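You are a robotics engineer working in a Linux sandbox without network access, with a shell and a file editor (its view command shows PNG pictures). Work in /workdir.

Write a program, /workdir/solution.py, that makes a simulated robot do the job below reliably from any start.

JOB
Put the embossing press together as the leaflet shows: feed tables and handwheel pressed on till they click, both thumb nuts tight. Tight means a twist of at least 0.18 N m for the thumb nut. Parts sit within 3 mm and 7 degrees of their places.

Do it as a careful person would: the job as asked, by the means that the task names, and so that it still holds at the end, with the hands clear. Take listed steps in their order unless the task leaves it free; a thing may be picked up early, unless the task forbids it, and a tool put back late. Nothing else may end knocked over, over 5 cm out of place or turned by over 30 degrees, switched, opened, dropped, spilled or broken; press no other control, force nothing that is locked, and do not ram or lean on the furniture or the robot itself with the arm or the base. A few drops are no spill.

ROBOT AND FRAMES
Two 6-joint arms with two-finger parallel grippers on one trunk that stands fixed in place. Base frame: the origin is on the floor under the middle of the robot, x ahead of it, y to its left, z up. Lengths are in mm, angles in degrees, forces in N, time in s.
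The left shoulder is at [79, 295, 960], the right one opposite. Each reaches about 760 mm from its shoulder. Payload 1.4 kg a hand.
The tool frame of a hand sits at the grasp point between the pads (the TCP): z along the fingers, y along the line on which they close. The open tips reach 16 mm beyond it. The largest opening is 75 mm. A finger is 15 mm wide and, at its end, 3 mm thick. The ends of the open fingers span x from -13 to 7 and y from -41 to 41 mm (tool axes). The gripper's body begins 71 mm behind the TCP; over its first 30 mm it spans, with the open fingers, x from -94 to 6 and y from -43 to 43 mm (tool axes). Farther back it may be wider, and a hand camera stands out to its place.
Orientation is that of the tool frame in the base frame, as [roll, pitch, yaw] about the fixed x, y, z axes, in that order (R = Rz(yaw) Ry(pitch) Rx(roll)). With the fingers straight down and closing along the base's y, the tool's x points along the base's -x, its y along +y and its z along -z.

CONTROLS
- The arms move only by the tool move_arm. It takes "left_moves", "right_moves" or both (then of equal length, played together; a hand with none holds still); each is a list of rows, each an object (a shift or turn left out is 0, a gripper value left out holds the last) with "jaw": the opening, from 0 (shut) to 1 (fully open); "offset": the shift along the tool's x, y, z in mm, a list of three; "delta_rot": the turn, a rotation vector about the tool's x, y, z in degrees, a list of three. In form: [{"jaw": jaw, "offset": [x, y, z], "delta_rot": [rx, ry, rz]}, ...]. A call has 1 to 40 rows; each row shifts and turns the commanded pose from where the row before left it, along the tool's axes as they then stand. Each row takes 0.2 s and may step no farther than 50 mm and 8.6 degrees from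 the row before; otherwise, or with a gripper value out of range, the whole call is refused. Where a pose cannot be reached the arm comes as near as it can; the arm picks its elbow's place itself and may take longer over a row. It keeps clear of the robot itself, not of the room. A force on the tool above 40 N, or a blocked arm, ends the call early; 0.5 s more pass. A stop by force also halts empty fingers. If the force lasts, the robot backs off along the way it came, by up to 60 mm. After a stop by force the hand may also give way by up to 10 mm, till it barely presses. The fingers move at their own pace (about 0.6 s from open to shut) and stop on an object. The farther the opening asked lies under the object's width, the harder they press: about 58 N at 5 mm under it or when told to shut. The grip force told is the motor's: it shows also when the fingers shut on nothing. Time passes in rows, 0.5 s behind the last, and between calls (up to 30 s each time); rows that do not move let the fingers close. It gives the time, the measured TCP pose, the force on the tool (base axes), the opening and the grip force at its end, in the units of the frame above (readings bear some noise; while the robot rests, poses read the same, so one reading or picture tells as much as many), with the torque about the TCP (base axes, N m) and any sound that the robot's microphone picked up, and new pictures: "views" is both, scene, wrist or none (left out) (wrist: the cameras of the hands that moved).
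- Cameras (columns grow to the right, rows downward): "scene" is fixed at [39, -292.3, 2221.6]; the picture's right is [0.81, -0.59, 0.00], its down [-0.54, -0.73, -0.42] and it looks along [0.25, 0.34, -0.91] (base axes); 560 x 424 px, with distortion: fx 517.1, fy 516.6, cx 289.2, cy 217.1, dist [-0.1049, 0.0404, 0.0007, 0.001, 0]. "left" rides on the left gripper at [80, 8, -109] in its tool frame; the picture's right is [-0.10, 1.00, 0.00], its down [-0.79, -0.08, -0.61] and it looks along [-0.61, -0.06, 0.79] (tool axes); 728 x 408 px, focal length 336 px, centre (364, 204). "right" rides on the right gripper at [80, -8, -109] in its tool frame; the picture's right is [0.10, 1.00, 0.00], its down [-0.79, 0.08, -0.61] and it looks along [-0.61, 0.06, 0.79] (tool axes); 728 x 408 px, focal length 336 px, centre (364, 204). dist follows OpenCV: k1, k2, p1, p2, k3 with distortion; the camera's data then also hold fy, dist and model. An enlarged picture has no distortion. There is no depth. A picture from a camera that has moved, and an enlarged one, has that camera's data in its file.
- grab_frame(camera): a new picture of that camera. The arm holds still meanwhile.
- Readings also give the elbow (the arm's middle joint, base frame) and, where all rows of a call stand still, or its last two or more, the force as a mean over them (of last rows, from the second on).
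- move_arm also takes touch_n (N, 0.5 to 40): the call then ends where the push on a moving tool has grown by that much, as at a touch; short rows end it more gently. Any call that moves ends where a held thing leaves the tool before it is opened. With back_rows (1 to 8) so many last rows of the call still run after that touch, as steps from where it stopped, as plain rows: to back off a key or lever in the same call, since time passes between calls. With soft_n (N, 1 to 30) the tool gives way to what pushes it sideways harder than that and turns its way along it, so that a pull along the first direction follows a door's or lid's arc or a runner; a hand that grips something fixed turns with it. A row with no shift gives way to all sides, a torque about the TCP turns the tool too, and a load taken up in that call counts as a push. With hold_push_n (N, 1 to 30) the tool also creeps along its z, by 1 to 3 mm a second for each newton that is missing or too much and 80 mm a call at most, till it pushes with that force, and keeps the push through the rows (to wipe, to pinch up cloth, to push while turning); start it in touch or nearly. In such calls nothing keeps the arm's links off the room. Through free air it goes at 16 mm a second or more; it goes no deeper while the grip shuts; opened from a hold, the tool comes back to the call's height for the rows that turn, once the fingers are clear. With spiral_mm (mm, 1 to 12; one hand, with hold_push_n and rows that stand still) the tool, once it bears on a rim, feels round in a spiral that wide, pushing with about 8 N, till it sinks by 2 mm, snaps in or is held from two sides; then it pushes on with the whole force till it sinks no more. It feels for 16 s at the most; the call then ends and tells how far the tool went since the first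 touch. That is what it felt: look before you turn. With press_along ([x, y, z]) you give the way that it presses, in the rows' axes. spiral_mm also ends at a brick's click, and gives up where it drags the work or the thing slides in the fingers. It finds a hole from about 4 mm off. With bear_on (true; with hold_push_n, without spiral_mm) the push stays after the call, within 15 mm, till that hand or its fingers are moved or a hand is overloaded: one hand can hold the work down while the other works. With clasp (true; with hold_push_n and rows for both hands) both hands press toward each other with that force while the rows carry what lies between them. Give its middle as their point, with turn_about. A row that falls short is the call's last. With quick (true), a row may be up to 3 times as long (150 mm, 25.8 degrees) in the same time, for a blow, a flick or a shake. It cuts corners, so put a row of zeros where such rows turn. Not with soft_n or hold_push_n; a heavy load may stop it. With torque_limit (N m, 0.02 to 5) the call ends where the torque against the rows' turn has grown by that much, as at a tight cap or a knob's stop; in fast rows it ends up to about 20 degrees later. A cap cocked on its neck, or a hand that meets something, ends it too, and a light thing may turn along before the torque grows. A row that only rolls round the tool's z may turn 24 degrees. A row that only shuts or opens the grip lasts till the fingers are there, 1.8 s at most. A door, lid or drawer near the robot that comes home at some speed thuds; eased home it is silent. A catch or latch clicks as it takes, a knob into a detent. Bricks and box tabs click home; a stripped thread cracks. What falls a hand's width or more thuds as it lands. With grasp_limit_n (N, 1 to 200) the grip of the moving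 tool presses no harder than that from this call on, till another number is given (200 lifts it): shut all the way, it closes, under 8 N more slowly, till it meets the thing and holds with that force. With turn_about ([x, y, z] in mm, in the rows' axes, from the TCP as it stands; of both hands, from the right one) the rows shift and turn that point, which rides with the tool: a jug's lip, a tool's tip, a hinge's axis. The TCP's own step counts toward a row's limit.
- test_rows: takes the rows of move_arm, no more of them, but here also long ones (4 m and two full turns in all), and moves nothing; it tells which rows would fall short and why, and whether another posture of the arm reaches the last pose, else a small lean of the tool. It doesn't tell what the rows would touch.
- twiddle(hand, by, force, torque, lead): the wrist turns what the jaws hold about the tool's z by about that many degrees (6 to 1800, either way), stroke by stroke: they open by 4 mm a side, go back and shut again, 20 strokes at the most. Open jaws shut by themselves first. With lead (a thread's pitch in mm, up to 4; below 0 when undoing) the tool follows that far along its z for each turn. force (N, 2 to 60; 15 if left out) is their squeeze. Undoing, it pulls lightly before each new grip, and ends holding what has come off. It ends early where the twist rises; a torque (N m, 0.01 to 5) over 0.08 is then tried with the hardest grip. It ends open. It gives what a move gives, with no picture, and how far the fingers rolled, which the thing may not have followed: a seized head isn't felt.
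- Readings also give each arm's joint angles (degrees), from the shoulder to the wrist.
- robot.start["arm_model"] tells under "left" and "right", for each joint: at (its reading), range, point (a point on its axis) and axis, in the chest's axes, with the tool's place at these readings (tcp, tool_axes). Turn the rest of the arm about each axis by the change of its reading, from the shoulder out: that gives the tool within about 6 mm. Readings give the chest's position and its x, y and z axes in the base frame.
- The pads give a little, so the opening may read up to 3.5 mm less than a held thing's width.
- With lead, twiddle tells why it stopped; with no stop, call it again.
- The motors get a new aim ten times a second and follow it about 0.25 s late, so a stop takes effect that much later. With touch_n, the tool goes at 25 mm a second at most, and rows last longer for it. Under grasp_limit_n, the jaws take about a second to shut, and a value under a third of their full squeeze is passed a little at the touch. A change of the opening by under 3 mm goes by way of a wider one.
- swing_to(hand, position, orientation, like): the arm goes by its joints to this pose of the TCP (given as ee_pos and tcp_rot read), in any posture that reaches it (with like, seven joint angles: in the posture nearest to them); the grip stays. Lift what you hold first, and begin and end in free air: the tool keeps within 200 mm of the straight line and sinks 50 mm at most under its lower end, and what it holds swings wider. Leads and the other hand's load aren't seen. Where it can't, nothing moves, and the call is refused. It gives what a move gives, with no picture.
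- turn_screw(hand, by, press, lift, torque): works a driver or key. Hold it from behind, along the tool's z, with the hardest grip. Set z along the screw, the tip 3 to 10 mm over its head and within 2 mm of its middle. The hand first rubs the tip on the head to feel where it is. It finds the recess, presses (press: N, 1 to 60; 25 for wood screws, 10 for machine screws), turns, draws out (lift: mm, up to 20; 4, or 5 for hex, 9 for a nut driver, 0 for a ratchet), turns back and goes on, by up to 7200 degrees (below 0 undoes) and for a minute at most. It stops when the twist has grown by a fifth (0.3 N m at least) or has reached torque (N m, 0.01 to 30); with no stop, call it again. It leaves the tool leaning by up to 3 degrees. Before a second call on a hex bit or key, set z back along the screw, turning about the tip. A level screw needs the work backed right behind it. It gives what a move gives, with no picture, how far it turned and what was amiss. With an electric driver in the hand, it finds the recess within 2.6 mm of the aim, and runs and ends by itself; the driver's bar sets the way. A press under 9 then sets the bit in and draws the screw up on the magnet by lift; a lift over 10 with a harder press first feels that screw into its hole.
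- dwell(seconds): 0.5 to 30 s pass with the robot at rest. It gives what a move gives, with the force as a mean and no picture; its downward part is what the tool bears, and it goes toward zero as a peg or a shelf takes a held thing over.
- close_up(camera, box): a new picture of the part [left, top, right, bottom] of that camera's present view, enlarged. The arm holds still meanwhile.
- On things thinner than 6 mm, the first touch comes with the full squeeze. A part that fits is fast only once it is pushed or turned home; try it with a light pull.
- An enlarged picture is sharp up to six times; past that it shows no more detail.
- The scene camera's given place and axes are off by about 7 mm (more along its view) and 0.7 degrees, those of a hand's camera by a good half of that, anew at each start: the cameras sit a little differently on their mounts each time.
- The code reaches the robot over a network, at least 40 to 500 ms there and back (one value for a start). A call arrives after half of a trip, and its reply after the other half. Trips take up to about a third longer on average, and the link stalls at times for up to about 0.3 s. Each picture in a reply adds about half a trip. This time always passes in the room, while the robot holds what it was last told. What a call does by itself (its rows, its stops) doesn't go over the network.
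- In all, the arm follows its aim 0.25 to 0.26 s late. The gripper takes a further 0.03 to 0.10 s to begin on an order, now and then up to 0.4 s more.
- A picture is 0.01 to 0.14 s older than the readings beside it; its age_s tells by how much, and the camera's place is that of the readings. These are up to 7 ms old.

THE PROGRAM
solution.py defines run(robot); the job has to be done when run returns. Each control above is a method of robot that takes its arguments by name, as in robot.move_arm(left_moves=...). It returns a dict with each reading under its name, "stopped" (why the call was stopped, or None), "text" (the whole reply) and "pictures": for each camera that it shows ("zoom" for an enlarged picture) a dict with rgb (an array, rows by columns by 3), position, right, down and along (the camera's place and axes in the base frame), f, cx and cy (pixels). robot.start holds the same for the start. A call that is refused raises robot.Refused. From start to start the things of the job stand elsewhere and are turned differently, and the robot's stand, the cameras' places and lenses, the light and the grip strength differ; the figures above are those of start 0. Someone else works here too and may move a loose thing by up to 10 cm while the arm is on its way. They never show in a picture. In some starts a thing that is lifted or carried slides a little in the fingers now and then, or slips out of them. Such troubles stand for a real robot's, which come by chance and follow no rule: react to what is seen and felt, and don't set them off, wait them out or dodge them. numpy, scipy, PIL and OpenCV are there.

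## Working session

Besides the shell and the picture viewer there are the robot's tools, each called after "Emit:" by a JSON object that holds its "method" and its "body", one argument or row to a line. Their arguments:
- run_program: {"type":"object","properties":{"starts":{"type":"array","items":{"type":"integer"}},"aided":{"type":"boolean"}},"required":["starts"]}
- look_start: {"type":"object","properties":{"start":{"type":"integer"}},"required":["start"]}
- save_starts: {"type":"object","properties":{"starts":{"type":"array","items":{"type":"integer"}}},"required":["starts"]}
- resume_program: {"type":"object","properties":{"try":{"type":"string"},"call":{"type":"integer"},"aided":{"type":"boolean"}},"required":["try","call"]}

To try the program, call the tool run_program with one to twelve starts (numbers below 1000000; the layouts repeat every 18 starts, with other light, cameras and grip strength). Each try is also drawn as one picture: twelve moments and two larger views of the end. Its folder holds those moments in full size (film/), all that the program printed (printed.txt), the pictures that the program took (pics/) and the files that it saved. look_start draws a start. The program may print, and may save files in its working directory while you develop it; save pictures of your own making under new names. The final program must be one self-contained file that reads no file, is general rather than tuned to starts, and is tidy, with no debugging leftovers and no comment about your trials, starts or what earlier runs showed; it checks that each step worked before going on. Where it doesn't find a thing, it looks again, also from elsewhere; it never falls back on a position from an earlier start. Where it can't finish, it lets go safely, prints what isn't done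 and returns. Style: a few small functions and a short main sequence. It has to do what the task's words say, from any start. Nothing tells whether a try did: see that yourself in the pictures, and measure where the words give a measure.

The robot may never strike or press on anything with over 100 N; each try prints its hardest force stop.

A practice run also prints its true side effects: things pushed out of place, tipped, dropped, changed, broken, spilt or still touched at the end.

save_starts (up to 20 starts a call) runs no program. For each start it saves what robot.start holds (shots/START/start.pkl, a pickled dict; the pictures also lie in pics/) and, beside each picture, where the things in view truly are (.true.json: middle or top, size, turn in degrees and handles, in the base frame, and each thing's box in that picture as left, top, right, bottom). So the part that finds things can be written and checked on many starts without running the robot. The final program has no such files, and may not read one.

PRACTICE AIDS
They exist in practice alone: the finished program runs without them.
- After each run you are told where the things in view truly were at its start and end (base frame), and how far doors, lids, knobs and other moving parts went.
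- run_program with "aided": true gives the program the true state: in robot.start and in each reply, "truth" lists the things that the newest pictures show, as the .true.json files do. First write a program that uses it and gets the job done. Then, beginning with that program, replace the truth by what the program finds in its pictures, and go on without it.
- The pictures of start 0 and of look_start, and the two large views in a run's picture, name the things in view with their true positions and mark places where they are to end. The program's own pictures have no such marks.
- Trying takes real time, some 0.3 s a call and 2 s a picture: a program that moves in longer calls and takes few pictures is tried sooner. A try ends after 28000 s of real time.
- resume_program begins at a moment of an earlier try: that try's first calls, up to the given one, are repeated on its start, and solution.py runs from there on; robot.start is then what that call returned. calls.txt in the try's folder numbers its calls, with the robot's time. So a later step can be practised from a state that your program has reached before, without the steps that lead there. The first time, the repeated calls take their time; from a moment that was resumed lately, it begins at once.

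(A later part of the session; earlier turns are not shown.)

```bash
cd /workdir && ls -la . src dev runs && wc -l src/* && cat src/10_geometry.py src/20_vision.py
```

```text
.:
total 80
drwxr-xr-x  9 agent agent  4096 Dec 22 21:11 .
drwxr-xr-x 22 root  root   4096 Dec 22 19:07 ..
drwxr-xr-x  2 agent agent  4096 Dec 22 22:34 __pycache__
drwxr-xr-x  3 agent agent  4096 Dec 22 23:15 dev
drwxr-xr-x  2 agent agent  4096 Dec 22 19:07 pics
drwxr-xr-x 36 agent agent  4096 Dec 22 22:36 runs
drwxr-xr-x 20 agent agent  4096 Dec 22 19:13 shots
-rw-r--r--  1 agent agent 43847 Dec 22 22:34 solution.py
drwxr-xr-x  2 agent agent  4096 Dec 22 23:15 src
drwxr-xr-x  3 agent agent  4096 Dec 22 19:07 start0

dev:
total 21996
drwxr-xr-x 3 agent agent    4096 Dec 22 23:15 .
drwxr-xr-x 9 agent agent    4096 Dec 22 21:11 ..
-rw-r--r-- 1 agent agent 2733421 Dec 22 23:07 a.png
-rw-r--r-- 1 agent agent 2943226 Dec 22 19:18 all_left0.png
-rw-r--r-- 1 agent agent 2851421 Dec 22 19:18 all_left1.png
-rw-r--r-- 1 agent agent 2715540 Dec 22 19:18 all_right0.png
-rw-r--r-- 1 agent agent 2807996 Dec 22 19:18 all_right1.png
-rw-r--r-- 1 agent agent 3337343 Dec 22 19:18 all_scene0.png
-rw-r--r-- 1 agent agent 3356003 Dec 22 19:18 all_scene1.png
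-rw-r--r-- 1 agent agent   19712 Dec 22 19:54 an1.npy
-rw-r--r-- 1 agent agent    1236 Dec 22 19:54 an1.py
-rw-r--r-- 1 agent agent     902 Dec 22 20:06 an2.py
-rw-r--r-- 1 agent agent     717 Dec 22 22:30 an3.py
-rw-r--r-- 1 agent agent     928 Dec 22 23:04 an4.py
-rw-r--r-- 1 agent agent 1514066 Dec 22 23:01 b.png
-rw-r--r-- 1 agent agent    3364 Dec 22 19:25 base.py
-rwxr-xr-x 1 agent agent     196 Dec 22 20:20 build.sh
-rw-r--r-- 1 agent agent    3500 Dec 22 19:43 cal.py
-rw-r--r-- 1 agent agent    2724 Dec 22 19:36 cal2.py
-rw-r--r-- 1 agent agent    1721 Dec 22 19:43 cal3.py
-rw-r--r-- 1 agent agent    2789 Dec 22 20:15 cal4.py
-rw-r--r-- 1 agent agent    1562 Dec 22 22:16 cal5.py
-rw-r--r-- 1 agent agent    2177 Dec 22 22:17 cal6.py
-rw-r--r-- 1 agent agent    1033 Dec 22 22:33 cal7.py
-rw-r--r-- 1 agent agent     864 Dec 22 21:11 dbg.py
-rw-r--r-- 1 agent agent    1072 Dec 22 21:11 e1.py
-rw-r--r-- 1 agent agent    8723 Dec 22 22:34 e2.py
-rw-r--r-- 1 agent agent     228 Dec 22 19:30 ex.py
-rw-r--r-- 1 agent agent    2068 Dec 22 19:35 frame.pkl
-rw-r--r-- 1 agent agent   71017 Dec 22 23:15 lib.py
-rw-r--r-- 1 agent agent     845 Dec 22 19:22 m.py
-rw-r--r-- 1 agent agent    1118 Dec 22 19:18 ov.py
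-rw-r--r-- 1 agent agent    1283 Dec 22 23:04 plot.py
drwxr-xr-x 2 agent agent    4096 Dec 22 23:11 src_old
-rw-r--r-- 1 agent agent    1190 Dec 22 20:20 t.py
-rw-r--r-- 1 agent agent    1312 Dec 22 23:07 t1.py
-rw-r--r-- 1 agent agent    2814 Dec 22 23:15 t2.py
-rw-r--r-- 1 agent agent    1535 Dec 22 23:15 t3.py
-rw-r--r-- 1 agent agent    1478 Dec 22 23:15 t4.py
-rw-r--r-- 1 agent agent     840 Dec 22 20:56 truth.py
-rw-r--r-- 1 agent agent    6884 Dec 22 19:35 vis.py
-rwxr-xr-x 1 agent agent     137 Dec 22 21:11 x.sh
-rw-r--r-- 1 agent agent    9656 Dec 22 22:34 x1.py

runs:
total 144
drwxr-xr-x 36 agent agent 4096 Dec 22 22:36 .
drwxr-xr-x  9 agent agent 4096 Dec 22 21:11 ..
drwxr-xr-x  3 agent agent 4096 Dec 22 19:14 002_start1
drwxr-xr-x  4 agent agent 4096 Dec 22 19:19 003_start5
drwxr-xr-x  4 agent agent 4096 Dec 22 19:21 004_start5
drwxr-xr-x  5 agent agent 4096 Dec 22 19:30 005_start12
drwxr-xr-x  5 agent agent 4096 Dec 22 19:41 006_start12
drwxr-xr-x  4 agent agent 4096 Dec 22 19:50 007_start12
drwxr-xr-x  4 agent agent 4096 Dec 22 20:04 008_start1
drwxr-xr-x  4 agent agent 4096 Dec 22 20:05 008_start12
drwxr-xr-x  4 agent agent 4096 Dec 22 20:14 009_start30
drwxr-xr-x  4 agent agent 4096 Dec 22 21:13 010_start12
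drwxr-xr-x  4 agent agent 4096 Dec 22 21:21 011_start12
drwxr-xr-x  4 agent agent 4096 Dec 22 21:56 012_start102
drwxr-xr-x  4 agent agent 4096 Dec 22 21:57 012_start12
drwxr-xr-x  4 agent agent 4096 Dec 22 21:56 012_start120
drwxr-xr-x  4 agent agent 4096 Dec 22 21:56 012_start138
drwxr-xr-x  4 agent agent 4096 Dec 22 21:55 012_start30
drwxr-xr-x  4 agent agent 4096 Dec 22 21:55 012_start48
drwxr-xr-x  4 agent agent 4096 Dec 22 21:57 012_start66
drwxr-xr-x  4 agent agent 4096 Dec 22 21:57 012_start84
drwxr-xr-x  4 agent agent 4096 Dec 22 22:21 013_start102
drwxr-xr-x  4 agent agent 4096 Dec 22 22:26 013_start12
drwxr-xr-x  4 agent agent 4096 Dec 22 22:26 013_start120
drwxr-xr-x  4 agent agent 4096 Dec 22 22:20 013_start174
drwxr-xr-x  4 agent agent 4096 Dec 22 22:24 013_start30
drwxr-xr-x  4 agent agent 4096 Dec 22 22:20 013_start48
drwxr-xr-x  4 agent agent 4096 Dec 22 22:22 013_start66
drwxr-xr-x  4 agent agent 4096 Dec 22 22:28 013_start84
drwxr-xr-x  4 agent agent 4096 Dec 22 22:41 014_start102
drwxr-xr-x  4 agent agent 4096 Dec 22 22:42 014_start12
drwxr-xr-x  4 agent agent 4096 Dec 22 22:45 014_start120
drwxr-xr-x  4 agent agent 4096 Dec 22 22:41 014_start138
drwxr-xr-x  4 agent agent 4096 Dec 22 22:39 014_start30
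drwxr-xr-x  4 agent agent 4096 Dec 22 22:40 014_start48
drwxr-xr-x  4 agent agent 4096 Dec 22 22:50 014_start84

src:
total 92
drwxr-xr-x 2 agent agent  4096 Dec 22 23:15 .
drwxr-xr-x 9 agent agent  4096 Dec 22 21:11 ..
-rw-r--r-- 1 agent agent  9521 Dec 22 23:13 10_geometry.py
-rw-r--r-- 1 agent agent  6480 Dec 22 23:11 20_vision.py
-rw-r--r-- 1 agent agent  6381 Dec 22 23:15 30_search.py
-rw-r--r-- 1 agent agent 12307 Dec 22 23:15 40_hand.py
-rw-r--r-- 1 agent agent  6290 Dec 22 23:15 50_plan.py
-rw-r--r-- 1 agent agent  7802 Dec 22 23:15 60_scene.py
-rw-r--r-- 1 agent agent  8123 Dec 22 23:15 70_handling.py
-rw-r--r-- 1 agent agent 10777 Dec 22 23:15 80_fitting.py
-rw-r--r-- 1 agent agent  3336 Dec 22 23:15 90_main.py
  212 src/10_geometry.py
  125 src/20_vision.py
  142 src/30_search.py
  231 src/40_hand.py
  138 src/50_plan.py
  146 src/60_scene.py
  167 src/70_handling.py
  238 src/80_fitting.py
   91 src/90_main.py
 1490 total
"""Puts the embossing press together.

Every part is a union of convex solids. The solids serve twice: their edges are
fitted to the hand cameras' pictures, and they keep planned hand poses clear.
Poses are 4x4 matrices in the base frame, in mm; angles are in degrees.
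"""
from dataclasses import dataclass
from functools import lru_cache
from itertools import product

import cv2
import numpy as np
from scipy.optimize import least_squares
from scipy.spatial import ConvexHull
from scipy.spatial.transform import Rotation


# ---------------------------------------------------------------- poses and solids

def pose(p=(0, 0, 0), R=np.eye(3)):
    T = np.eye(4)
    T[:3, :3], T[:3, 3] = R, p
    return T


def shift(x=0, y=0, z=0):
    return pose((x, y, z))


def spin(vector):
    """The rotation by a vector in radians, as a pose."""
    return pose(R=cv2.Rodrigues(np.asarray(vector, float))[0])


def turn(axis, degrees):
    return spin(np.eye(3)["xyz".index(axis)] * np.radians(degrees))


def inv(T):
    return pose(-T[:3, :3].T @ T[:3, 3], T[:3, :3].T)


def apply(T, points):
    return np.asarray(points, float) @ T[:3, :3].T + T[:3, 3]


def gap(A, B):
    """The shift and the turn (radians) that lead from pose B to pose A, in base axes."""
    return np.r_[A[:3, 3] - B[:3, 3], Rotation.from_matrix(A[:3, :3] @ B[:3, :3].T).as_rotvec()]


def nudge(T, step):
    return pose(T[:3, 3] + step[:3], spin(step[3:])[:3, :3] @ T[:3, :3])


def moved(T, by):
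    return pose(by) @ T


def unit(v):
    return v / (np.linalg.norm(v, axis=-1, keepdims=True) + 1e-12)


def apart(A, B):
    """The distance and the angle between two poses."""
    way = gap(A, B)
    return np.linalg.norm(way[:3]), np.degrees(np.linalg.norm(way[3:]))


def box(x0, x1, y0, y1, z0, z1):
    return np.array(list(product((x0, x1), (y0, y1), (z0, z1))), float)


def ring(radius, z, x=0, y=0, sides=28):
    a = np.arange(sides) * 2 * np.pi / sides
    return np.c_[x + radius * np.cos(a), y + radius * np.sin(a), np.full(sides, float(z))]


def rod(radius, z0, z1, x=0, y=0, sides=28):
    return np.vstack([ring(radius, z, x, y, sides) for z in (z0, z1)])


def along_x(points):
    return points[:, [2, 0, 1]]


def prism(x0, x1, outline):
    return np.array([(x, y, z) for x in (x0, x1) for y, z in outline], float)


def paired(solids):
    return solids + [s * [-1, -1, 1] for s in solids]


class Shape:
    """Convex solids and lines drawn on them, with sample points along all their edges."""

    def __init__(self, solids, lines=(), spacing=1.5):
        self.solids, self.lines, self.planes, edges = solids, lines, [], []
        self.corners = np.vstack([*solids, *(points for points, _ in lines)])
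        self.middle, self.half = (self.corners.min(0) + self.corners.max(0)) / 2, np.ptp(self.corners, axis=0) / 2
        self.radius = np.linalg.norm(self.half)
        for corners in solids:
            hull = ConvexHull(corners)
            normals = hull.equations[:, :3]
            self.planes.append(np.unique(hull.equations.round(5) + 0.0, axis=0))
            edges += [(*corners[np.delete(hull.simplices[f], k)], normals[f], normals[g])
                      for (f, k), g in np.ndenumerate(hull.neighbors)
                      if g > f and normals[f] @ normals[g] < 0.9999]
        edges += [(points[i - 1], points[i], normal, normal) for points, normal in lines
                  for i in range(len(points) == 2, len(points))]
        samples = [(a + (b - a) * (k + 0.5) / n, unit(b - a), left, right) for a, b, left, right in edges
                   for n in [max(1, round(np.linalg.norm(b - a) / spacing))] for k in range(n)]
        P, D, A, B = np.array(samples, float).transpose(1, 0, 2)
        cos = (A * B).sum(1, keepdims=True)
        over_a = self.depth(P + 0.05 * A - 0.15 * unit(B - cos * A)) > 0
        over_b = self.depth(P + 0.05 * B - 0.15 * unit(A - cos * B)) > 0
        beyond = self.depth(P + 0.1 * (A + B)) > 0
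        real = ~(over_a | over_b | beyond) | ((over_a != over_b) & beyond)
        self.points, self.runs, self.faces = P[real], D[real], (A[real], B[real])
        self.round = ((cos > 0.86) & (cos < 0.9999))[real, 0]

    def depth(self, points):
        """How deep the points lie inside; below zero outside."""
        inside = [-(points @ q[:, :3].T + q[:, 3]).max(-1) for q in self.planes]
        return np.max(inside + [np.full(points.shape[:-1], -1e3)], axis=0)

    def hides(self, eye, points, grown=-0.12):
        hidden = np.zeros(len(points), bool)
        for q in self.planes:
            rate = (points - eye) @ q[:, :3].T + 1e-12
            t = (grown - q[:, :3] @ eye - q[:, 3]) / rate
            hidden |= np.where(rate < 0, t, 0).max(1) < np.where(rate > 0, t, 1).min(1).clip(max=1)
        return hidden

    def edges_from(self, eye, outline_only=False):
        """The indices of the edge samples that show from a point."""
        a, b = (((eye - self.points) * normal).sum(1) > 0 for normal in self.faces)
        facing = np.flatnonzero(np.where(self.round | outline_only, a != b, a | b))
        return facing[~self.hides(eye, self.points[facing])]


def joined(pieces):
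    """One shape from several (shape, pose)."""
    return Shape([apply(T, corners) for shape, T in pieces for corners in shape.solids],
                 [(apply(T, points), T[:3, :3] @ normal) for shape, T in pieces for points, normal in shape.lines], spacing=2)


def clearance(shape, T, obstacles, enough=12):
    """The smallest distance from a shape to any of the (shape, pose) obstacles, up to `enough`."""
    for other, U in obstacles:
        if np.linalg.norm(apply(T, shape.middle) - apply(U, other.middle)) < shape.radius + other.radius + enough:
            for a, b, relative in ((shape, other, inv(U) @ T), (other, shape, inv(T) @ U)):
                points = apply(relative, a.points)
                points = points[(np.abs(points - b.middle) < b.half + max(enough, 0)).all(1)]
                enough = min(enough, -b.depth(points).max(initial=-enough))
    return enough


# ---------------------------------------------------------------- the kit and the gripper
# The frame's origin is under the middle of its base; x runs along the rollers, z up.

def frame_shape():
    half = [box(44.1, 56, -21.5, 21.5, 12, 25.2),
            np.vstack([rod(3, 77.2, 94, 50, 13.5, 16), ring(1.6, 96, 50, 13.5, 16)])]
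    for s in (1, -1):
        half += [prism(44.1, 56, [(s * 5.5, 25.2), (s * 21.5, 25.2), (s * 21.5, 77.2), (s * 7.5, 77.2), (s * 5.5, 75.2)]),
                 prism(44.1, 56, [(s * 21.5, 12), (s * 30, 12), (s * 21.5, 34)]),
                 box(s * 29.7, s * 32.5, 13.6, 60.6, 12, 16.5),
                 box(-29.7, 29.7, 37.1 + s * 20.7, 37.1 + s * 23.5, 12, 16.5)]
    return Shape([box(-62, 62, -66, 66, 0.7, 12)] + paired(half), spacing=2)


ROLLER = [along_x(rod(13.95, -36.1, 36.1)), along_x(rod(8, -43, 43))]
SHAPES = {
    "frame": frame_shape(),
    "table": Shape([box(-29, 29, -20, 20, -15.2, 15.2)]),
    "steel": Shape(ROLLER + [along_x(rod(5, -62, 63)), along_x(rod(7.9, 63, 66)),
                             along_x(np.vstack([rod(4, 66, 76.4), ring(2.8, 77.9)]))]),
    "brass": Shape(ROLLER + [along_x(rod(5, -62, 62))]),
    "block": Shape([box(-7.1, 7.1, -4.95, 4.95, -9.5, 9.5)] + paired([box(7.1, 10.7, -10, 10, -5.85, 5.85)]), spacing=1),
    "bridge": Shape([box(-64, 64, -21.9, 21.9, 0, 7.9)] + paired([box(45.5, 54.5, -4.3, 4.3, -11.6, 0)]),
                    [(ring(3.5, 7.9, 50 * s, 13.5 * s, 16), (0, 0, 1)) for s in (1, -1)]),
    "nut": Shape([apply(turn("z", 15), rod(14, -6, 6, sides=12)), rod(7, -10, -6)],
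                 [(ring(3.4, 6, sides=12), (0, 0, 1)), (ring(3.4, -10, sides=12), (0, 0, -1))], spacing=1),
    "wheel": Shape([along_x(apply(turn("z", 11.25), np.vstack([rod(23.85, -8.6, 6.6, sides=16), ring(23.5, 8.6, sides=16)])))],
                   [(along_x(ring(4.3, -8.6)), (-1, 0, 0)), (along_x(ring(9, 9.3)), (1, 0, 0))]),
    "board": Shape([box(-110, 110, -285, 285, -6, 0)], spacing=5),
    "bench": Shape([box(-900, 900, -900, 900, -200, -6)], spacing=900),
    "rest": Shape([rod(38, 0, 14, sides=12)], spacing=6),
    "leaflet": Shape([np.array([(24, 309, -6), (-133, 699, -6), *((x, y, z) for x, y in ((203, 381), (46, 771)) for z in (-6, 260))])],
                     spacing=15),
    "trunk": Shape([box(0, 166, -700, 700, 785, 864), rod(72, 860, 1100, 60, 300, 12), rod(72, 860, 1100, 60, -300, 12)], spacing=15),
}

FINGER_LINES = [[(7, 1.95, 13), (7.4, 5.15, -6)], [(7.4, 5.9, -12), (7.4, 16, -36)],
                [(-15.7, 0.6, 9), (-37.6, 0.6, -25)], [(6, 0.6, 15), (6, 2.6, 15)]]
FINGER_SECTIONS = [(15, -4, 2.5), (-9, -26, 5.7), (-35, -62, 15.5), (-46, -94, 20.5), (-60, -94, 21)]  # z, back, thickness


def on_both_fingers(points, opening):
    return [(np.array(points, float) + [0, opening / 2, 0]) * [1, s, 1] for s in (1, -1)]


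@lru_cache(None)
def gripper_shape(*openings, whole=False):
    """The room that the fingers take at these openings, and their body; the whole hand also has the camera and the wrist."""
    sections = [list(product((7.3, back), (0, thick), (z,))) for z, back, thick in FINGER_SECTIONS]
    fingers = [np.vstack(places) for a, b in zip(sections, sections[1:])
               for places in zip(*(on_both_fingers(a + b, opening) for opening in openings))]
    rest = [box(0, 104, -24, 24, -135, -100), box(-82, -6, -38, 38, -240, -100)] if whole else []
    return Shape(fingers + [box(-94, 0, -43, 43, -100, -54)] + rest, spacing=4)


# ---------------------------------------------------------------- fitting shapes to pictures

class View:
    """A hand camera's picture. `eye` is the camera's pose; `screens` are (shape, pose) that hide things."""

    def __init__(self, picture, eye, screens=()):
        self.rgb, self.f, self.eye, self.screens = picture["rgb"], picture["f"], eye, list(screens)
        self.centre = np.array([picture["cx"], picture["cy"]]) - 0.5
        self.size = np.array(self.rgb.shape[1::-1])
        self.image = np.log(cv2.GaussianBlur(self.rgb.astype(np.float32), (0, 0), 0.7) + 25)
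        self.cache = {}

    def pixels(self, points):
        local = apply(inv(self.eye), points)
        return self.f * local[..., :2] / np.maximum(local[..., 2:], 1) + self.centre

    def ray(self, pixel):
        return unit(self.eye[:3, :3] @ np.r_[(pixel - self.centre) / self.f, 1])

    def shows(self, points, screens=()):
        u = self.pixels(points)
        free = (u > 3).all(1) & (u < self.size - 4).all(1)
        for shape, T in [*self.screens, *screens]:
            if free.any():
                free[free] = ~shape.hides(apply(inv(T), self.eye[:3, 3]), apply(inv(T), points[free]), 0.5)
        return free

    def edges(self, shape, T, screens=(), outline_only=False):
        """The visible edge samples: their indices, pixels and normals in the picture."""
        k = shape.edges_from(apply(inv(T), self.eye[:3, 3]), outline_only)
        k = k[self.shows(apply(T, shape.points[k]), screens)]
        u = self.pixels(apply(T, shape.points[k]))
        run = unit(self.pixels(apply(T, shape.points[k] + 0.1 * shape.runs[k])) - u)
        return k, u, run[:, ::-1] * [-1, 1]

    def steps(self, u, normals, reach):
        """Where the colour steps along each normal, and by how much."""
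        r = np.arange(-reach - 2, reach + 3)
        profile = 0
        for aside in (-1.5, 0, 1.5):
            grid = ((u + aside * normals[:, ::-1] * [1, -1])[:, None] + r[:, None] * normals[:, None]).astype(np.float32)
            profile = profile + cv2.remap(self.image, grid, None, cv2.INTER_LINEAR, borderMode=cv2.BORDER_REPLICATE) / 3
        slope = np.linalg.norm(profile[:, 2:] - profile[:, :-2], axis=2)
        a, b, c = slope[:, :-2], slope[:, 1:-1], slope[:, 2:]
        peak = (b > a) & (b >= c)
        return r[2:-2] + peak * 0.5 * (a - c) / np.minimum(a - 2 * b + c, -1e-9), peak * b


PAD = 160   # pixels round the edge maps


@dataclass
class Fit:
    T: np.ndarray
    score: float = 0.0
    weight: np.ndarray = None   # how firmly the picture fixes the pose
    count: int = 0              # of the edge samples in view


def best(fits):
    return max(fits, key=lambda found: found.score)


def fit(view, shape, T, doubt=(20, 20, 20, 10, 10, 10), axes=np.eye(3), screens=(), ranges=(6, 3.5, 2, 1.2),
        contrast=0.12, outline_only=False, expected=None):
    """Pull a shape's edges onto the picture's. `doubt` is the spread of the expected pose along and about `axes`."""
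    expected = T if expected is None else expected
    both = np.kron(np.eye(2), axes)
    prior = both @ np.diag(12 / np.r_[doubt[:3], np.radians(doubt[3:])] ** 2) @ both.T
    R, eye = view.eye[:3, :3], view.eye[:3, 3]
    for spread in ranges:
        k, start, normals = view.edges(shape, T, screens, outline_only)
        if len(k) < 12:
            return Fit(T)
        at, strength = view.steps(start, normals, int(2.5 * spread) + 1)
        strength = strength ** 2 / (strength ** 2 + contrast ** 2)
        for _ in range(5):
            points = apply(T, shape.points[k])
            off = at - ((view.pixels(points) - start) * normals).sum(1)[:, None]
            pull = strength * np.exp(-0.5 * (off / spread) ** 2)
            chosen = np.arange(len(k)), pull.argmax(1)
            local = (points - eye) @ R
            rate = (np.c_[normals, -(normals * local[:, :2]).sum(1) / local[:, 2]] * view.f / local[:, 2:]) @ R.T
            J = np.c_[rate, np.cross(points - T[:3, 3], rate)]
            weighted = J.T * pull[chosen] / spread ** 2
            T = nudge(T, np.linalg.solve(weighted @ J + prior, weighted @ off[chosen] + prior @ gap(expected, T)))
    return Fit(T, pull[chosen].mean(), weighted @ J, len(k))


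def edge_maps(view, bins=8):
    """For each direction of a normal, how much of an edge lies near each pixel."""
    if "edges" not in view.cache:
        gx, gy = (cv2.Sobel(view.image, -1, k, 1 - k) / 4 for k in (1, 0))
        maps = []
        for a in np.arange(bins) * np.pi / bins:
            across, along = (np.linalg.norm(gx * np.cos(b) + gy * np.sin(b), axis=2) for b in (a, a + np.pi / 2))
            m = np.maximum(across - 1.5 * along, 0).astype(np.float32) ** 2
            maps.append(cv2.GaussianBlur(cv2.dilate(m / (m + 0.15 ** 2), np.ones((3, 3))), (0, 0), 1.5))
        view.cache["edges"] = np.pad(maps, ((0, 0), (PAD, PAD), (PAD, PAD)))
    return view.cache["edges"]


def slide(view, shape, T, reach, screens=()):
    """Shift a shape across the picture, by up to `reach` mm, to where its edges match best."""
    eye, centre = view.eye[:3, 3], apply(T, shape.middle)
    maps, reach = edge_maps(view), min(int(reach * view.f / np.linalg.norm(centre - eye)), PAD)
    _, u, normals = view.edges(shape, T, screens)
    every = len(u) // 250 + 1
    bins = np.round(np.arctan2(normals[:, 1], normals[:, 0]) / np.pi * len(maps)).astype(int) % len(maps)
    votes = np.zeros((2 * reach + 1,) * 2, np.float32)
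    for (x, y), b in zip(u[::every].round().astype(int) + PAD, bins[::every]):
        votes += maps[b, y - reach:y + reach + 1, x - reach:x + reach + 1]
    y, x = np.unravel_index(votes.argmax(), votes.shape)
    swing = spin(np.cross(unit(centre - eye), view.ray(view.pixels(centre) + [x - reach, y - reach])))
    return Fit(pose(eye) @ swing @ pose(-eye) @ T, votes.max() / max(len(u[::every]), 12))


def locate(view, shape, T, reach, screens=(), doubt=(6, 6, 6, 2.5, 2.5, 3), axes=np.eye(3)):
    """Find a shape that lies within `reach` mm of its expected pose; far searches also try it rolled and nearer or farther."""
    ray = unit(apply(T, shape.middle) - view.eye[:3, 3])
    tries = product((0, -5, 5), (0, -4, 4)) if reach > 8 else [(0, 0)]
    slid = [slide(view, shape, nudge(T, np.r_[ray * depth, ray * np.radians(roll)]), reach, screens) for depth, roll in tries]
    return best(fit(view, shape, start.T, doubt, axes, screens) for start in sorted(slid, key=lambda found: -found.score)[:3])
```

```bash
cd /workdir && cat src/30_search.py src/40_hand.py
```

```text
# ---------------------------------------------------------------- searching pictures

BOARD_HEIGHT = 766
CELL = 2.5      # mm, of the map of the table
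MAP = np.stack(np.meshgrid(np.arange(150, 750, CELL), np.arange(-550, 550, CELL), BOARD_HEIGHT, indexing="ij"), -1)[:, :, 0]


def from_above(view, known=()):
    """The picture's colours on the map, and where on the map neither the hand nor a known thing is in the way."""
    free = np.ones(view.rgb.shape[:2], np.uint8)
    for shape, T in [*view.screens, *known]:
        for corners in shape.solids:
            outline = cv2.convexHull(view.pixels(apply(T, corners)).clip(-9999, 9999).astype(np.int32))
            cv2.fillConvexPoly(free, outline, 0)
    u = view.pixels(MAP).astype(np.float32)
    return cv2.remap(view.image, u, None, cv2.INTER_LINEAR), cv2.remap(cv2.erode(free, np.ones((5, 5))), u, None, 0) > 0


def blur(mask, mm):
    return cv2.GaussianBlur(mask.astype(np.float32), (0, 0), mm / CELL)


def peak(heat):
    return MAP[np.unravel_index(heat.argmax(), heat.shape)]


def on_board(points, board, margin=0):
    return (np.abs(apply(inv(board), points)[..., :2]) < SHAPES["board"].half[:2] + margin).all(-1)


def spot_board(view):
    """The dark rectangle on the bright table."""
    colours, free = from_above(view)
    if free.mean() < 0.1:
        return Fit(np.eye(4))
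    light = colours.mean(2) - np.percentile(colours.mean(2)[free], 90)
    grey = free & (np.ptp(colours - np.median(colours[free], axis=0), axis=2) < 0.22)
    dark = (grey & (light < -0.4) & (light > -1.3)) * 1.0 - (grey & (light > -0.3))
    fits = []
    for yaw in (-8, 0, 8):
        T = pose(MAP.mean((0, 1))) @ turn("z", yaw)
        pattern = 2.0 * on_board(MAP, T) - on_board(MAP, T, 40)
        heat = cv2.filter2D(dark, -1, pattern, borderType=cv2.BORDER_CONSTANT)
        fits.append(fit_board(view, pose(peak(heat)) @ turn("z", yaw)))
    return max(fits, key=lambda f: f.score)


def fit_board(view, T):
    return fit(view, SHAPES["board"], T, (40, 40, 30, 5, 5, 5), ranges=(20, 14, 9, 6, 4, 2.5, 1.5), contrast=0.5, outline_only=True)


def tints(colours, free, board):
    """Which places show each of the kit's colours."""
    inside, light = on_board(MAP, board), colours.mean(2)
    for area in (inside & free, ~inside & free):
        if area.any():
            light[area] -= np.median(light[area])
    light[~free] = 0
    light -= (cv2.medianBlur((128 + 80 * light).clip(0, 255).astype(np.uint8), 41) - 128.0) / 80
    red, green, blue = (colours - np.median(colours[free], axis=0)).transpose(2, 0, 1)
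    grey = np.ptp([red, green, blue], axis=0) < 0.25
    masks = {"teal": np.minimum(green, blue) - red > 0.3,
             "purple": (red - green > 0.1) & (blue - green > 0.15),
             "yellow": (red - blue > 0.45) & (green - blue > 0.25),
             "black": grey & (light < -0.3),
             "pale": grey & np.where(inside, light > 0.2, (abs(light) > 0.12) & (light > -0.7))}
    return {name: mask & free for name, mask in masks.items()}


def blobs(view, name, board, known, count):
    """The places near the board where most of a kind's colour lies together."""
    colours, free = from_above(view, known)
    if not free.any():
        return
    look, near = LOOKS[name], on_board(MAP, board, 130)
    mask = tints(colours, free, board)[look.tint] & near
    heat = blur(mask, look.size / 3) - blur(mask, look.size)
    for _ in range(count):
        if heat.max() < 0.13:
            return
        place, eye = peak(heat), view.eye[:3, 3]
        heat[np.linalg.norm(MAP - place, axis=2) < max(look.size, 30)] = 0
        yield place + (eye - place) * look.middle / (eye - place)[2]


def lying(shape, R, floor):
    """The pose of a shape that is turned so and touches the floor, over the origin."""
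    return shift(z=floor - apply(R, shape.corners)[:, 2].min()) @ R


def recognise(view, name, shape, place, board, known):
    """The best fit of a shape near a place, of all the ways in which it can lie."""
    eye, look, slid = view.eye[:3, 3], LOOKS[name], []
    floor = board[2, 3] - (0 if on_board(place, board, 15) else 6)
    for rest, period in look.rests:
        for yaw in np.arange(0, period, 10 if shape.radius > 60 else 15):
            T = lying(shape, turn("z", yaw) @ rest, floor)
            middle = apply(T, shape.middle)
            T = moved(T, place + (eye - place) * (middle - place)[2] / (eye - place)[2] - middle)
            slid.append(slide(view, shape, T, look.size / 2, known))
    return best(fit(view, shape, start.T, (12, 12, 12, 9, 9, 9), screens=known, ranges=(9, 6, 3.5, 2, 1.2))
                for start in sorted(slid, key=lambda found: -found.score)[:8])


def lettering(view, frame):
    """Evidence that the maker's name is on the side of the frame that the leaflet shows in front."""
    evidence = 0
    for side in (-1, 1):
        face = apply(frame, [(x, 66 * side, z) for x in np.arange(-24, 24, 0.7) for z in (4.5, 5.5, 6.5, 7.5, 8.5)])
        facing = unit(view.eye[:3, 3] - face.mean(0)) @ frame[:3, 1] * side
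        if facing > 0.15 and view.shows(face).mean() > 0.8:
            x, y = view.pixels(face[view.shows(face)]).round().astype(int).T
            red, green, _ = view.image[y, x].T
            evidence -= side * facing * (1 if np.mean(green - red < 0.22) > 0.15 else -1)
    return evidence


@dataclass
class Look:
    """How a kind of thing looks when it lies about."""
    tint: str
    size: float
    middle: float           # the height of its middle over the board
    sure: float = 0.5       # the score from which a fit counts
    rests: tuple = ()       # the ways it can lie, each with the turn after which it looks the same


LEVEL = np.eye(4)
LOOKS = {
    "frame": Look("teal", 110, 25, 0.5, [(LEVEL, 180)]),
    "bridge": Look("teal", 60, 15, 0.5, [(LEVEL, 180)]),
    "wheel": Look("purple", 45, 24, 0.5, [(LEVEL, 360)]),
    "nut": Look("purple", 28, 9, 0.5, [(LEVEL, 30), (turn("x", 31), 360)]),
    "brass": Look("yellow", 45, 14, 0.5, [(LEVEL, 180)]),
    "steel": Look("pale", 50, 14, 0.5, [(LEVEL, 360)]),
    "table": Look("pale", 50, 15, 0.5, [(LEVEL, 180)]),
    "block": Look("black", 24, 9, 0.4, [(LEVEL, 180), (turn("x", 36), 360), (turn("y", 45), 360), (turn("y", 90), 180),
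                                        (turn("x", 90), 180)]),
    "rest": Look("yellow", 45, 10),
}


# ---------------------------------------------------------------- the arms

UP = np.array([0, 0, 1.0])
DOWN = turn("y", 180)
LIMITS = np.array([(-140, 140), (-88, 118), (16, 175), (-88, 88), (-88, 88), (-118, 118)])
FRICTION = np.array([0.27, 0.85, 0.4, 0.45, 0.45, 0.42])   # degrees by which a moving joint trails its aim
STIFFNESS = np.array([80, 80, 80, 10, 10, 10]) * 1000      # N mm a radian
TRAVEL_HEIGHT = BOARD_HEIGHT + 150


class Trouble(Exception):
    """Something went wrong that a fresh try may mend."""


class Lost(Trouble):
    """A part has to be looked for again."""

    def __init__(self, part, reason):
        super().__init__(reason)
        self.part = part


def tool_pose(q, shoulder):
    """Forward kinematics. Joints: swivel, shoulder, elbow, wrist pitch, wrist tilt, roll."""
    return (pose(shoulder) @ turn("z", q[0]) @ shift(20) @ turn("y", q[1]) @ shift(z=264) @ turn("y", q[2])
            @ shift(-60, 0, 245) @ turn("y", q[3]) @ shift(z=74) @ turn("x", q[4]) @ turn("z", q[5]) @ shift(44, 0, 166.7))


def joints(T, shoulder):
    """Inverse kinematics for one pose or an array of them."""
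    x, z = T[..., :3, 0], T[..., :3, 2]
    wrist = T[..., :3, 3] - 44 * x - 166.7 * z - shoulder
    swivel = np.arctan2(wrist[..., 1], wrist[..., 0])
    c, s = np.cos(swivel), np.sin(swivel)
    tilt = np.arcsin(np.clip(z[..., 0] * s - z[..., 1] * c, -1, 1))
    pitch = np.arctan2(z[..., 0] * c + z[..., 1] * s, z[..., 2]) % (2 * np.pi)
    out = np.hypot(wrist[..., 0], wrist[..., 1]) - 20 - 74 * np.sin(pitch)
    up = wrist[..., 2] - 74 * np.cos(pitch)
    forearm = np.hypot(60, 245)
    bend = np.arccos(np.clip((out ** 2 + up ** 2 - 264 ** 2 - forearm ** 2) / (2 * 264 * forearm), -1, 1))
    lift = np.arctan2(out, up) - np.arctan2(forearm * np.sin(bend), 264 + forearm * np.cos(bend))
    elbow = bend + np.arctan2(60, 245)
    ahead = np.stack([c * np.cos(pitch), s * np.cos(pitch), -np.sin(pitch)], -1)
    roll = np.arctan2((np.cross(ahead, x) * z).sum(-1), (ahead * x).sum(-1))
    return np.degrees(np.stack([swivel, lift, elbow, pitch - lift - elbow, tilt, roll], -1))


def between(A, B, step, swing):
    """Poses on the straight way from A to B, at most `step` mm and `swing` degrees apart."""
    way = gap(B, A)
    count = int(max(np.linalg.norm(way[:3]) / step, np.degrees(np.linalg.norm(way[3:])) / swing) - 1e-6) + 1
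    return [nudge(A, way * (k + 1) / count) for k in range(count)]


class Hand:
    """One arm. `read` and `aim` are the poses that its motors report and were told; `pose` is where it truly is."""

    def __init__(self, robot, side):
        self.robot, self.side, self.sign = robot, side, 1 if side == "left" else -1
        self.shoulder = np.array([60, 300 * self.sign, 960.0])
        self.bias, self.trim = np.zeros(6), np.zeros(6)     # by joint: of the readings, and of the commands
        self.held, self.parked, self.heard = None, False, ""
        self.note(robot.start)
        self.aim = self.read
        self.mount_camera(robot.start["pictures"][side])

    def note(self, reply):
        position, rotation, self.torque, self.width = (
            reply[f"{self.side}_{key}"] for key in ("ee_pos", "tcp_rot", "torque", "grip_width"))
        self.read = pose(position, Rotation.from_euler("xyz", rotation, degrees=True).as_matrix())
        self.heard += "".join(line for line in reply["text"].splitlines() if line.startswith("heard"))
        return reply

    def mount_camera(self, picture):
        """Find how the camera sits from where it sees the fingers."""
        axes = Rotation.from_matrix(np.c_[picture["right"], picture["down"], picture["along"]]).as_matrix()
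        nominal = inv(self.read) @ pose(picture["position"], axes)
        lines = [(line, (1, 0, 0)) for points in FINGER_LINES for line in on_both_fingers(points, self.width)]
        view, fingers = View(picture, nominal), Shape([], lines, spacing=0.7)
        found = best(fit(view, fingers, shift(x, y), (4, 4, 4, 0.03, 0.03, 0.03), ranges=(8, 5, 3, 2, 1.2))
                     for x, y in product((-4, 0, 4), repeat=2))
        self.mount = inv(found.T) @ nominal
        self.focal, self.half = picture["f"], np.array([picture["cx"], picture["cy"]])

    @property
    def q(self):
        return joints(self.read, self.shoulder)

    @property
    def pose(self):
        return tool_pose(self.q + self.bias, self.shoulder)

    def solve(self, T):
        """The joint readings at which the tool truly has a pose."""
        return joints(T, self.shoulder) - self.bias

    def reading_for(self, T):
        return tool_pose(self.solve(T), self.shoulder)

    def margin(self, T):
        """How many degrees the joints have to spare at a pose; below zero it is out of reach."""
        q = self.solve(T)
        return np.minimum(q - LIMITS[:, 0], LIMITS[:, 1] - q).min(-1)

    def meets_trunk(self, T):
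        return clearance(gripper_shape(75, whole=True), self.reading_for(T), [(SHAPES["trunk"], np.eye(4))], 3) < 3

    def leant(self, T, degrees):
        """The pose with its fingers leant away from the shoulder."""
        return nudge(T, np.r_[0, 0, 0, unit(np.cross(T[:3, 3] - self.shoulder, UP)) * np.radians(degrees)])

    def raised(self, T, height=TRAVEL_HEIGHT):
        """The pose over T at a height, leant as far as the wrist needs."""
        options = np.array([self.leant(moved(T, UP * max(0, height - T[2, 3])), lean) for lean in range(0, 60, 3)])
        return options[self.margin(options).clip(max=3).argmax()]

    def column(self, T):
        """The way up from a pose to the height of travel."""
        return [self.raised(T, height) for height in np.arange(TRAVEL_HEIGHT, T[2, 3] + 8, -16)[::-1]]

    def viewpoint(self, target, yaw, distance):
        """A high pose from which the camera sees the target past the fingers."""
        options = []
        for lean, aside, scale in product(range(-10, 60, 10), (0, 20, -20, 45, -45), (1, 0.85, 1.15)):
            R = pose(R=self.leant(pose(target) @ turn("z", yaw + aside) @ DOWN, lean)[:3, :3])
            T = moved(R, target - apply(R @ self.mount, unit(np.array([0, -0.2, 1])) * distance * scale))
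            if T[2, 3] >= TRAVEL_HEIGHT and self.margin(T) > 4:
                options.append(((lean / 25) ** 2 + (aside / 20) ** 2 + abs(scale - 1) / 0.15, T))
        return next((T for _, T in sorted(options, key=lambda option: option[0]) if not self.meets_trunk(T)), None)

    def follow(self, aims=(), opening=None, rest=0, **options):
        """Command the tool through these aims. Only a limit on the torque may stop it; tells whether one did."""
        aims = [T for A, B in zip([self.aim, *aims], aims) for T in between(A, B, 45, 8.4)]
        aims += [aims[-1] if aims else self.aim] * rest
        for first in range(0, len(aims), 40):
            chunk = aims[first:first + 40]
            steps = [gap(inv(A) @ B, np.eye(4)) for A, B in zip([self.aim, *chunk], chunk)]
            rows = [{"offset": s[:3].round(3).tolist(), "delta_rot": np.degrees(s[3:]).round(4).tolist()} for s in steps]
            if opening is not None:
                rows[0]["jaw"] = float(np.clip(opening / 75, 0, 1))
            reply = self.note(self.robot.move_arm(**{f"{self.side}_moves": rows}, **options))
            self.aim = self.read if reply["stopped"] or "out of reach" in reply["text"] else chunk[-1]
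            if reply["stopped"] and "torque_limit" in options:
                return True
            if reply["stopped"]:
                raise Trouble(f"the {self.side} arm stopped: {reply['stopped']}")
        return False

    def jaws(self, opening, force=200):
        self.follow(opening=opening, rest=3, grasp_limit_n=force)

    def give(self, q, force=(0, 0, 0), torque=(0, 0, 0)):
        """How far the soft joints must be led for the tool to bear its load and push with a force (N) and a torque (N mm)."""
        T = tool_pose(q, self.shoulder)
        weight = UP * (KINDS[self.held.kind].weight if self.held else 0)
        lever = T[:3, :3] @ self.held.grip[:3, 3] if self.held else np.zeros(3)
        rates = np.array([gap(tool_pose(q + 0.01 * e, self.shoulder), T) for e in np.eye(6)]) / np.radians(0.01)
        return np.degrees(rates @ np.r_[weight + force, np.cross(lever, weight) + torque] / STIFFNESS)

    def glide(self, goals, step=3, swing=3, push=(0, 0, 0), **options):
        """Move through true poses, each joint led by its friction, its load and a push."""
        path = self.solve(np.array([T for A, B in zip([self.pose, *goals], goals) for T in between(A, B, step, swing)]))
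        lead = joints(self.aim, self.shoulder) - self.q - self.trim - self.give(self.q)
        strained, lead = lead - lead.clip(-FRICTION, FRICTION), lead.clip(-FRICTION, FRICTION)
        aims = []
        for k, change in enumerate(np.diff([self.q, *path], axis=0)):
            lead, share = (lead + 4 * change).clip(-FRICTION, FRICTION), min(1, (k + 1) / 2)
            effort = self.give(path[k], share * np.array(push)) + (1 - share) * strained
            aims.append(tool_pose(path[k] + self.trim + lead + effort, self.shoulder))
        return self.follow(aims, **options)

    def land(self, T, tries=1, way=UP, up=7, side=3, tolerance=0.5):
        """Come to a pose exactly: always from the same side, and again with what was missed added."""
        top = moved(T, way * up + side * unit(np.cross(UP, T[:3, 3] - self.shoulder)))
        for _ in range(tries):
            far = apart(top, self.pose)[0] > 14
            self.glide(between(self.pose, top, 15 if far else 5, 5) + between(top, T, 2.5, 2), 16, 6)
            miss = gap(T, self.pose)
            if np.linalg.norm(miss[:3]) > 14:
                raise Trouble(f"the {self.side} hand is held up")
            self.trim += 0.5 * (self.solve(T) - self.q)
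            along = miss[:3] @ way
            if np.abs(miss[:3] - way * along).max() < tolerance and abs(along) < 2 and apart(T, self.pose)[1] < 1:
                return

    def rise(self):
        if self.pose[2, 3] < TRAVEL_HEIGHT - 15:
            self.glide(self.column(self.pose), 17, 8)

    def travel(self, T, opening=None):
        """Go by the joints to a high pose. The last, absolute command makes the aim certain again."""
        self.rise()
        a, b, self.parked = self.q + self.bias, joints(T, self.shoulder), False
        path = [self.raised(tool_pose(q, self.shoulder)) for q in np.linspace(a, b, int((abs(a - b) / [4, 4, 4, 6, 6, 7.5]).max()) + 2)[1:]]
        self.follow([self.reading_for(P) for P in path], opening)
        aim = self.reading_for(T)
        try:
            self.note(self.robot.swing_to(hand=self.side, position=aim[:3, 3].tolist(),
                                          orientation=Rotation.from_matrix(aim[:3, :3]).as_euler("xyz", degrees=True).tolist()))
        except self.robot.Refused:
            aim = self.read
        self.aim, self.trim = aim, np.zeros(6)

    def descend(self, T, opening=None, **landing):
        """Travel to over a pose and come down to it."""
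        column = self.column(T)[::-1] or [T]
        self.travel(column[0], opening)
        if column[2:]:
            self.glide(column[1:-1], 17, 8)
        self.land(T, **landing)

    def park(self):
        if not self.parked:
            self.travel(shift(230, 440 * self.sign, 980) @ turn("z", 30 * self.sign) @ DOWN)
            self.parked = True

    def look(self, points=None, border=25):
        """A picture, enlarged around these points if any are given."""
        eye = self.pose @ self.mount
        if points is None:
            picture = self.robot.grab_frame(camera=self.side)["pictures"][self.side]
        else:
            local = apply(inv(eye), points)
            u = np.clip(self.focal * local[:, :2] / np.maximum(local[:, 2:], 1), -self.half, self.half)
            reach = self.half * np.clip(((np.ptp(u, axis=0) / 2 + border) / self.half).max(), 0.2, 0.98)
            centre = self.half + np.clip((u.min(0) + u.max(0)) / 2, reach - self.half, self.half - reach)
            area = np.r_[centre - reach, centre + reach].round().astype(int).tolist()
            picture = self.robot.close_up(camera=self.side, box=area)["pictures"]["zoom"]
        return View(picture, eye, [(gripper_shape(round(self.width)), self.pose)])
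```

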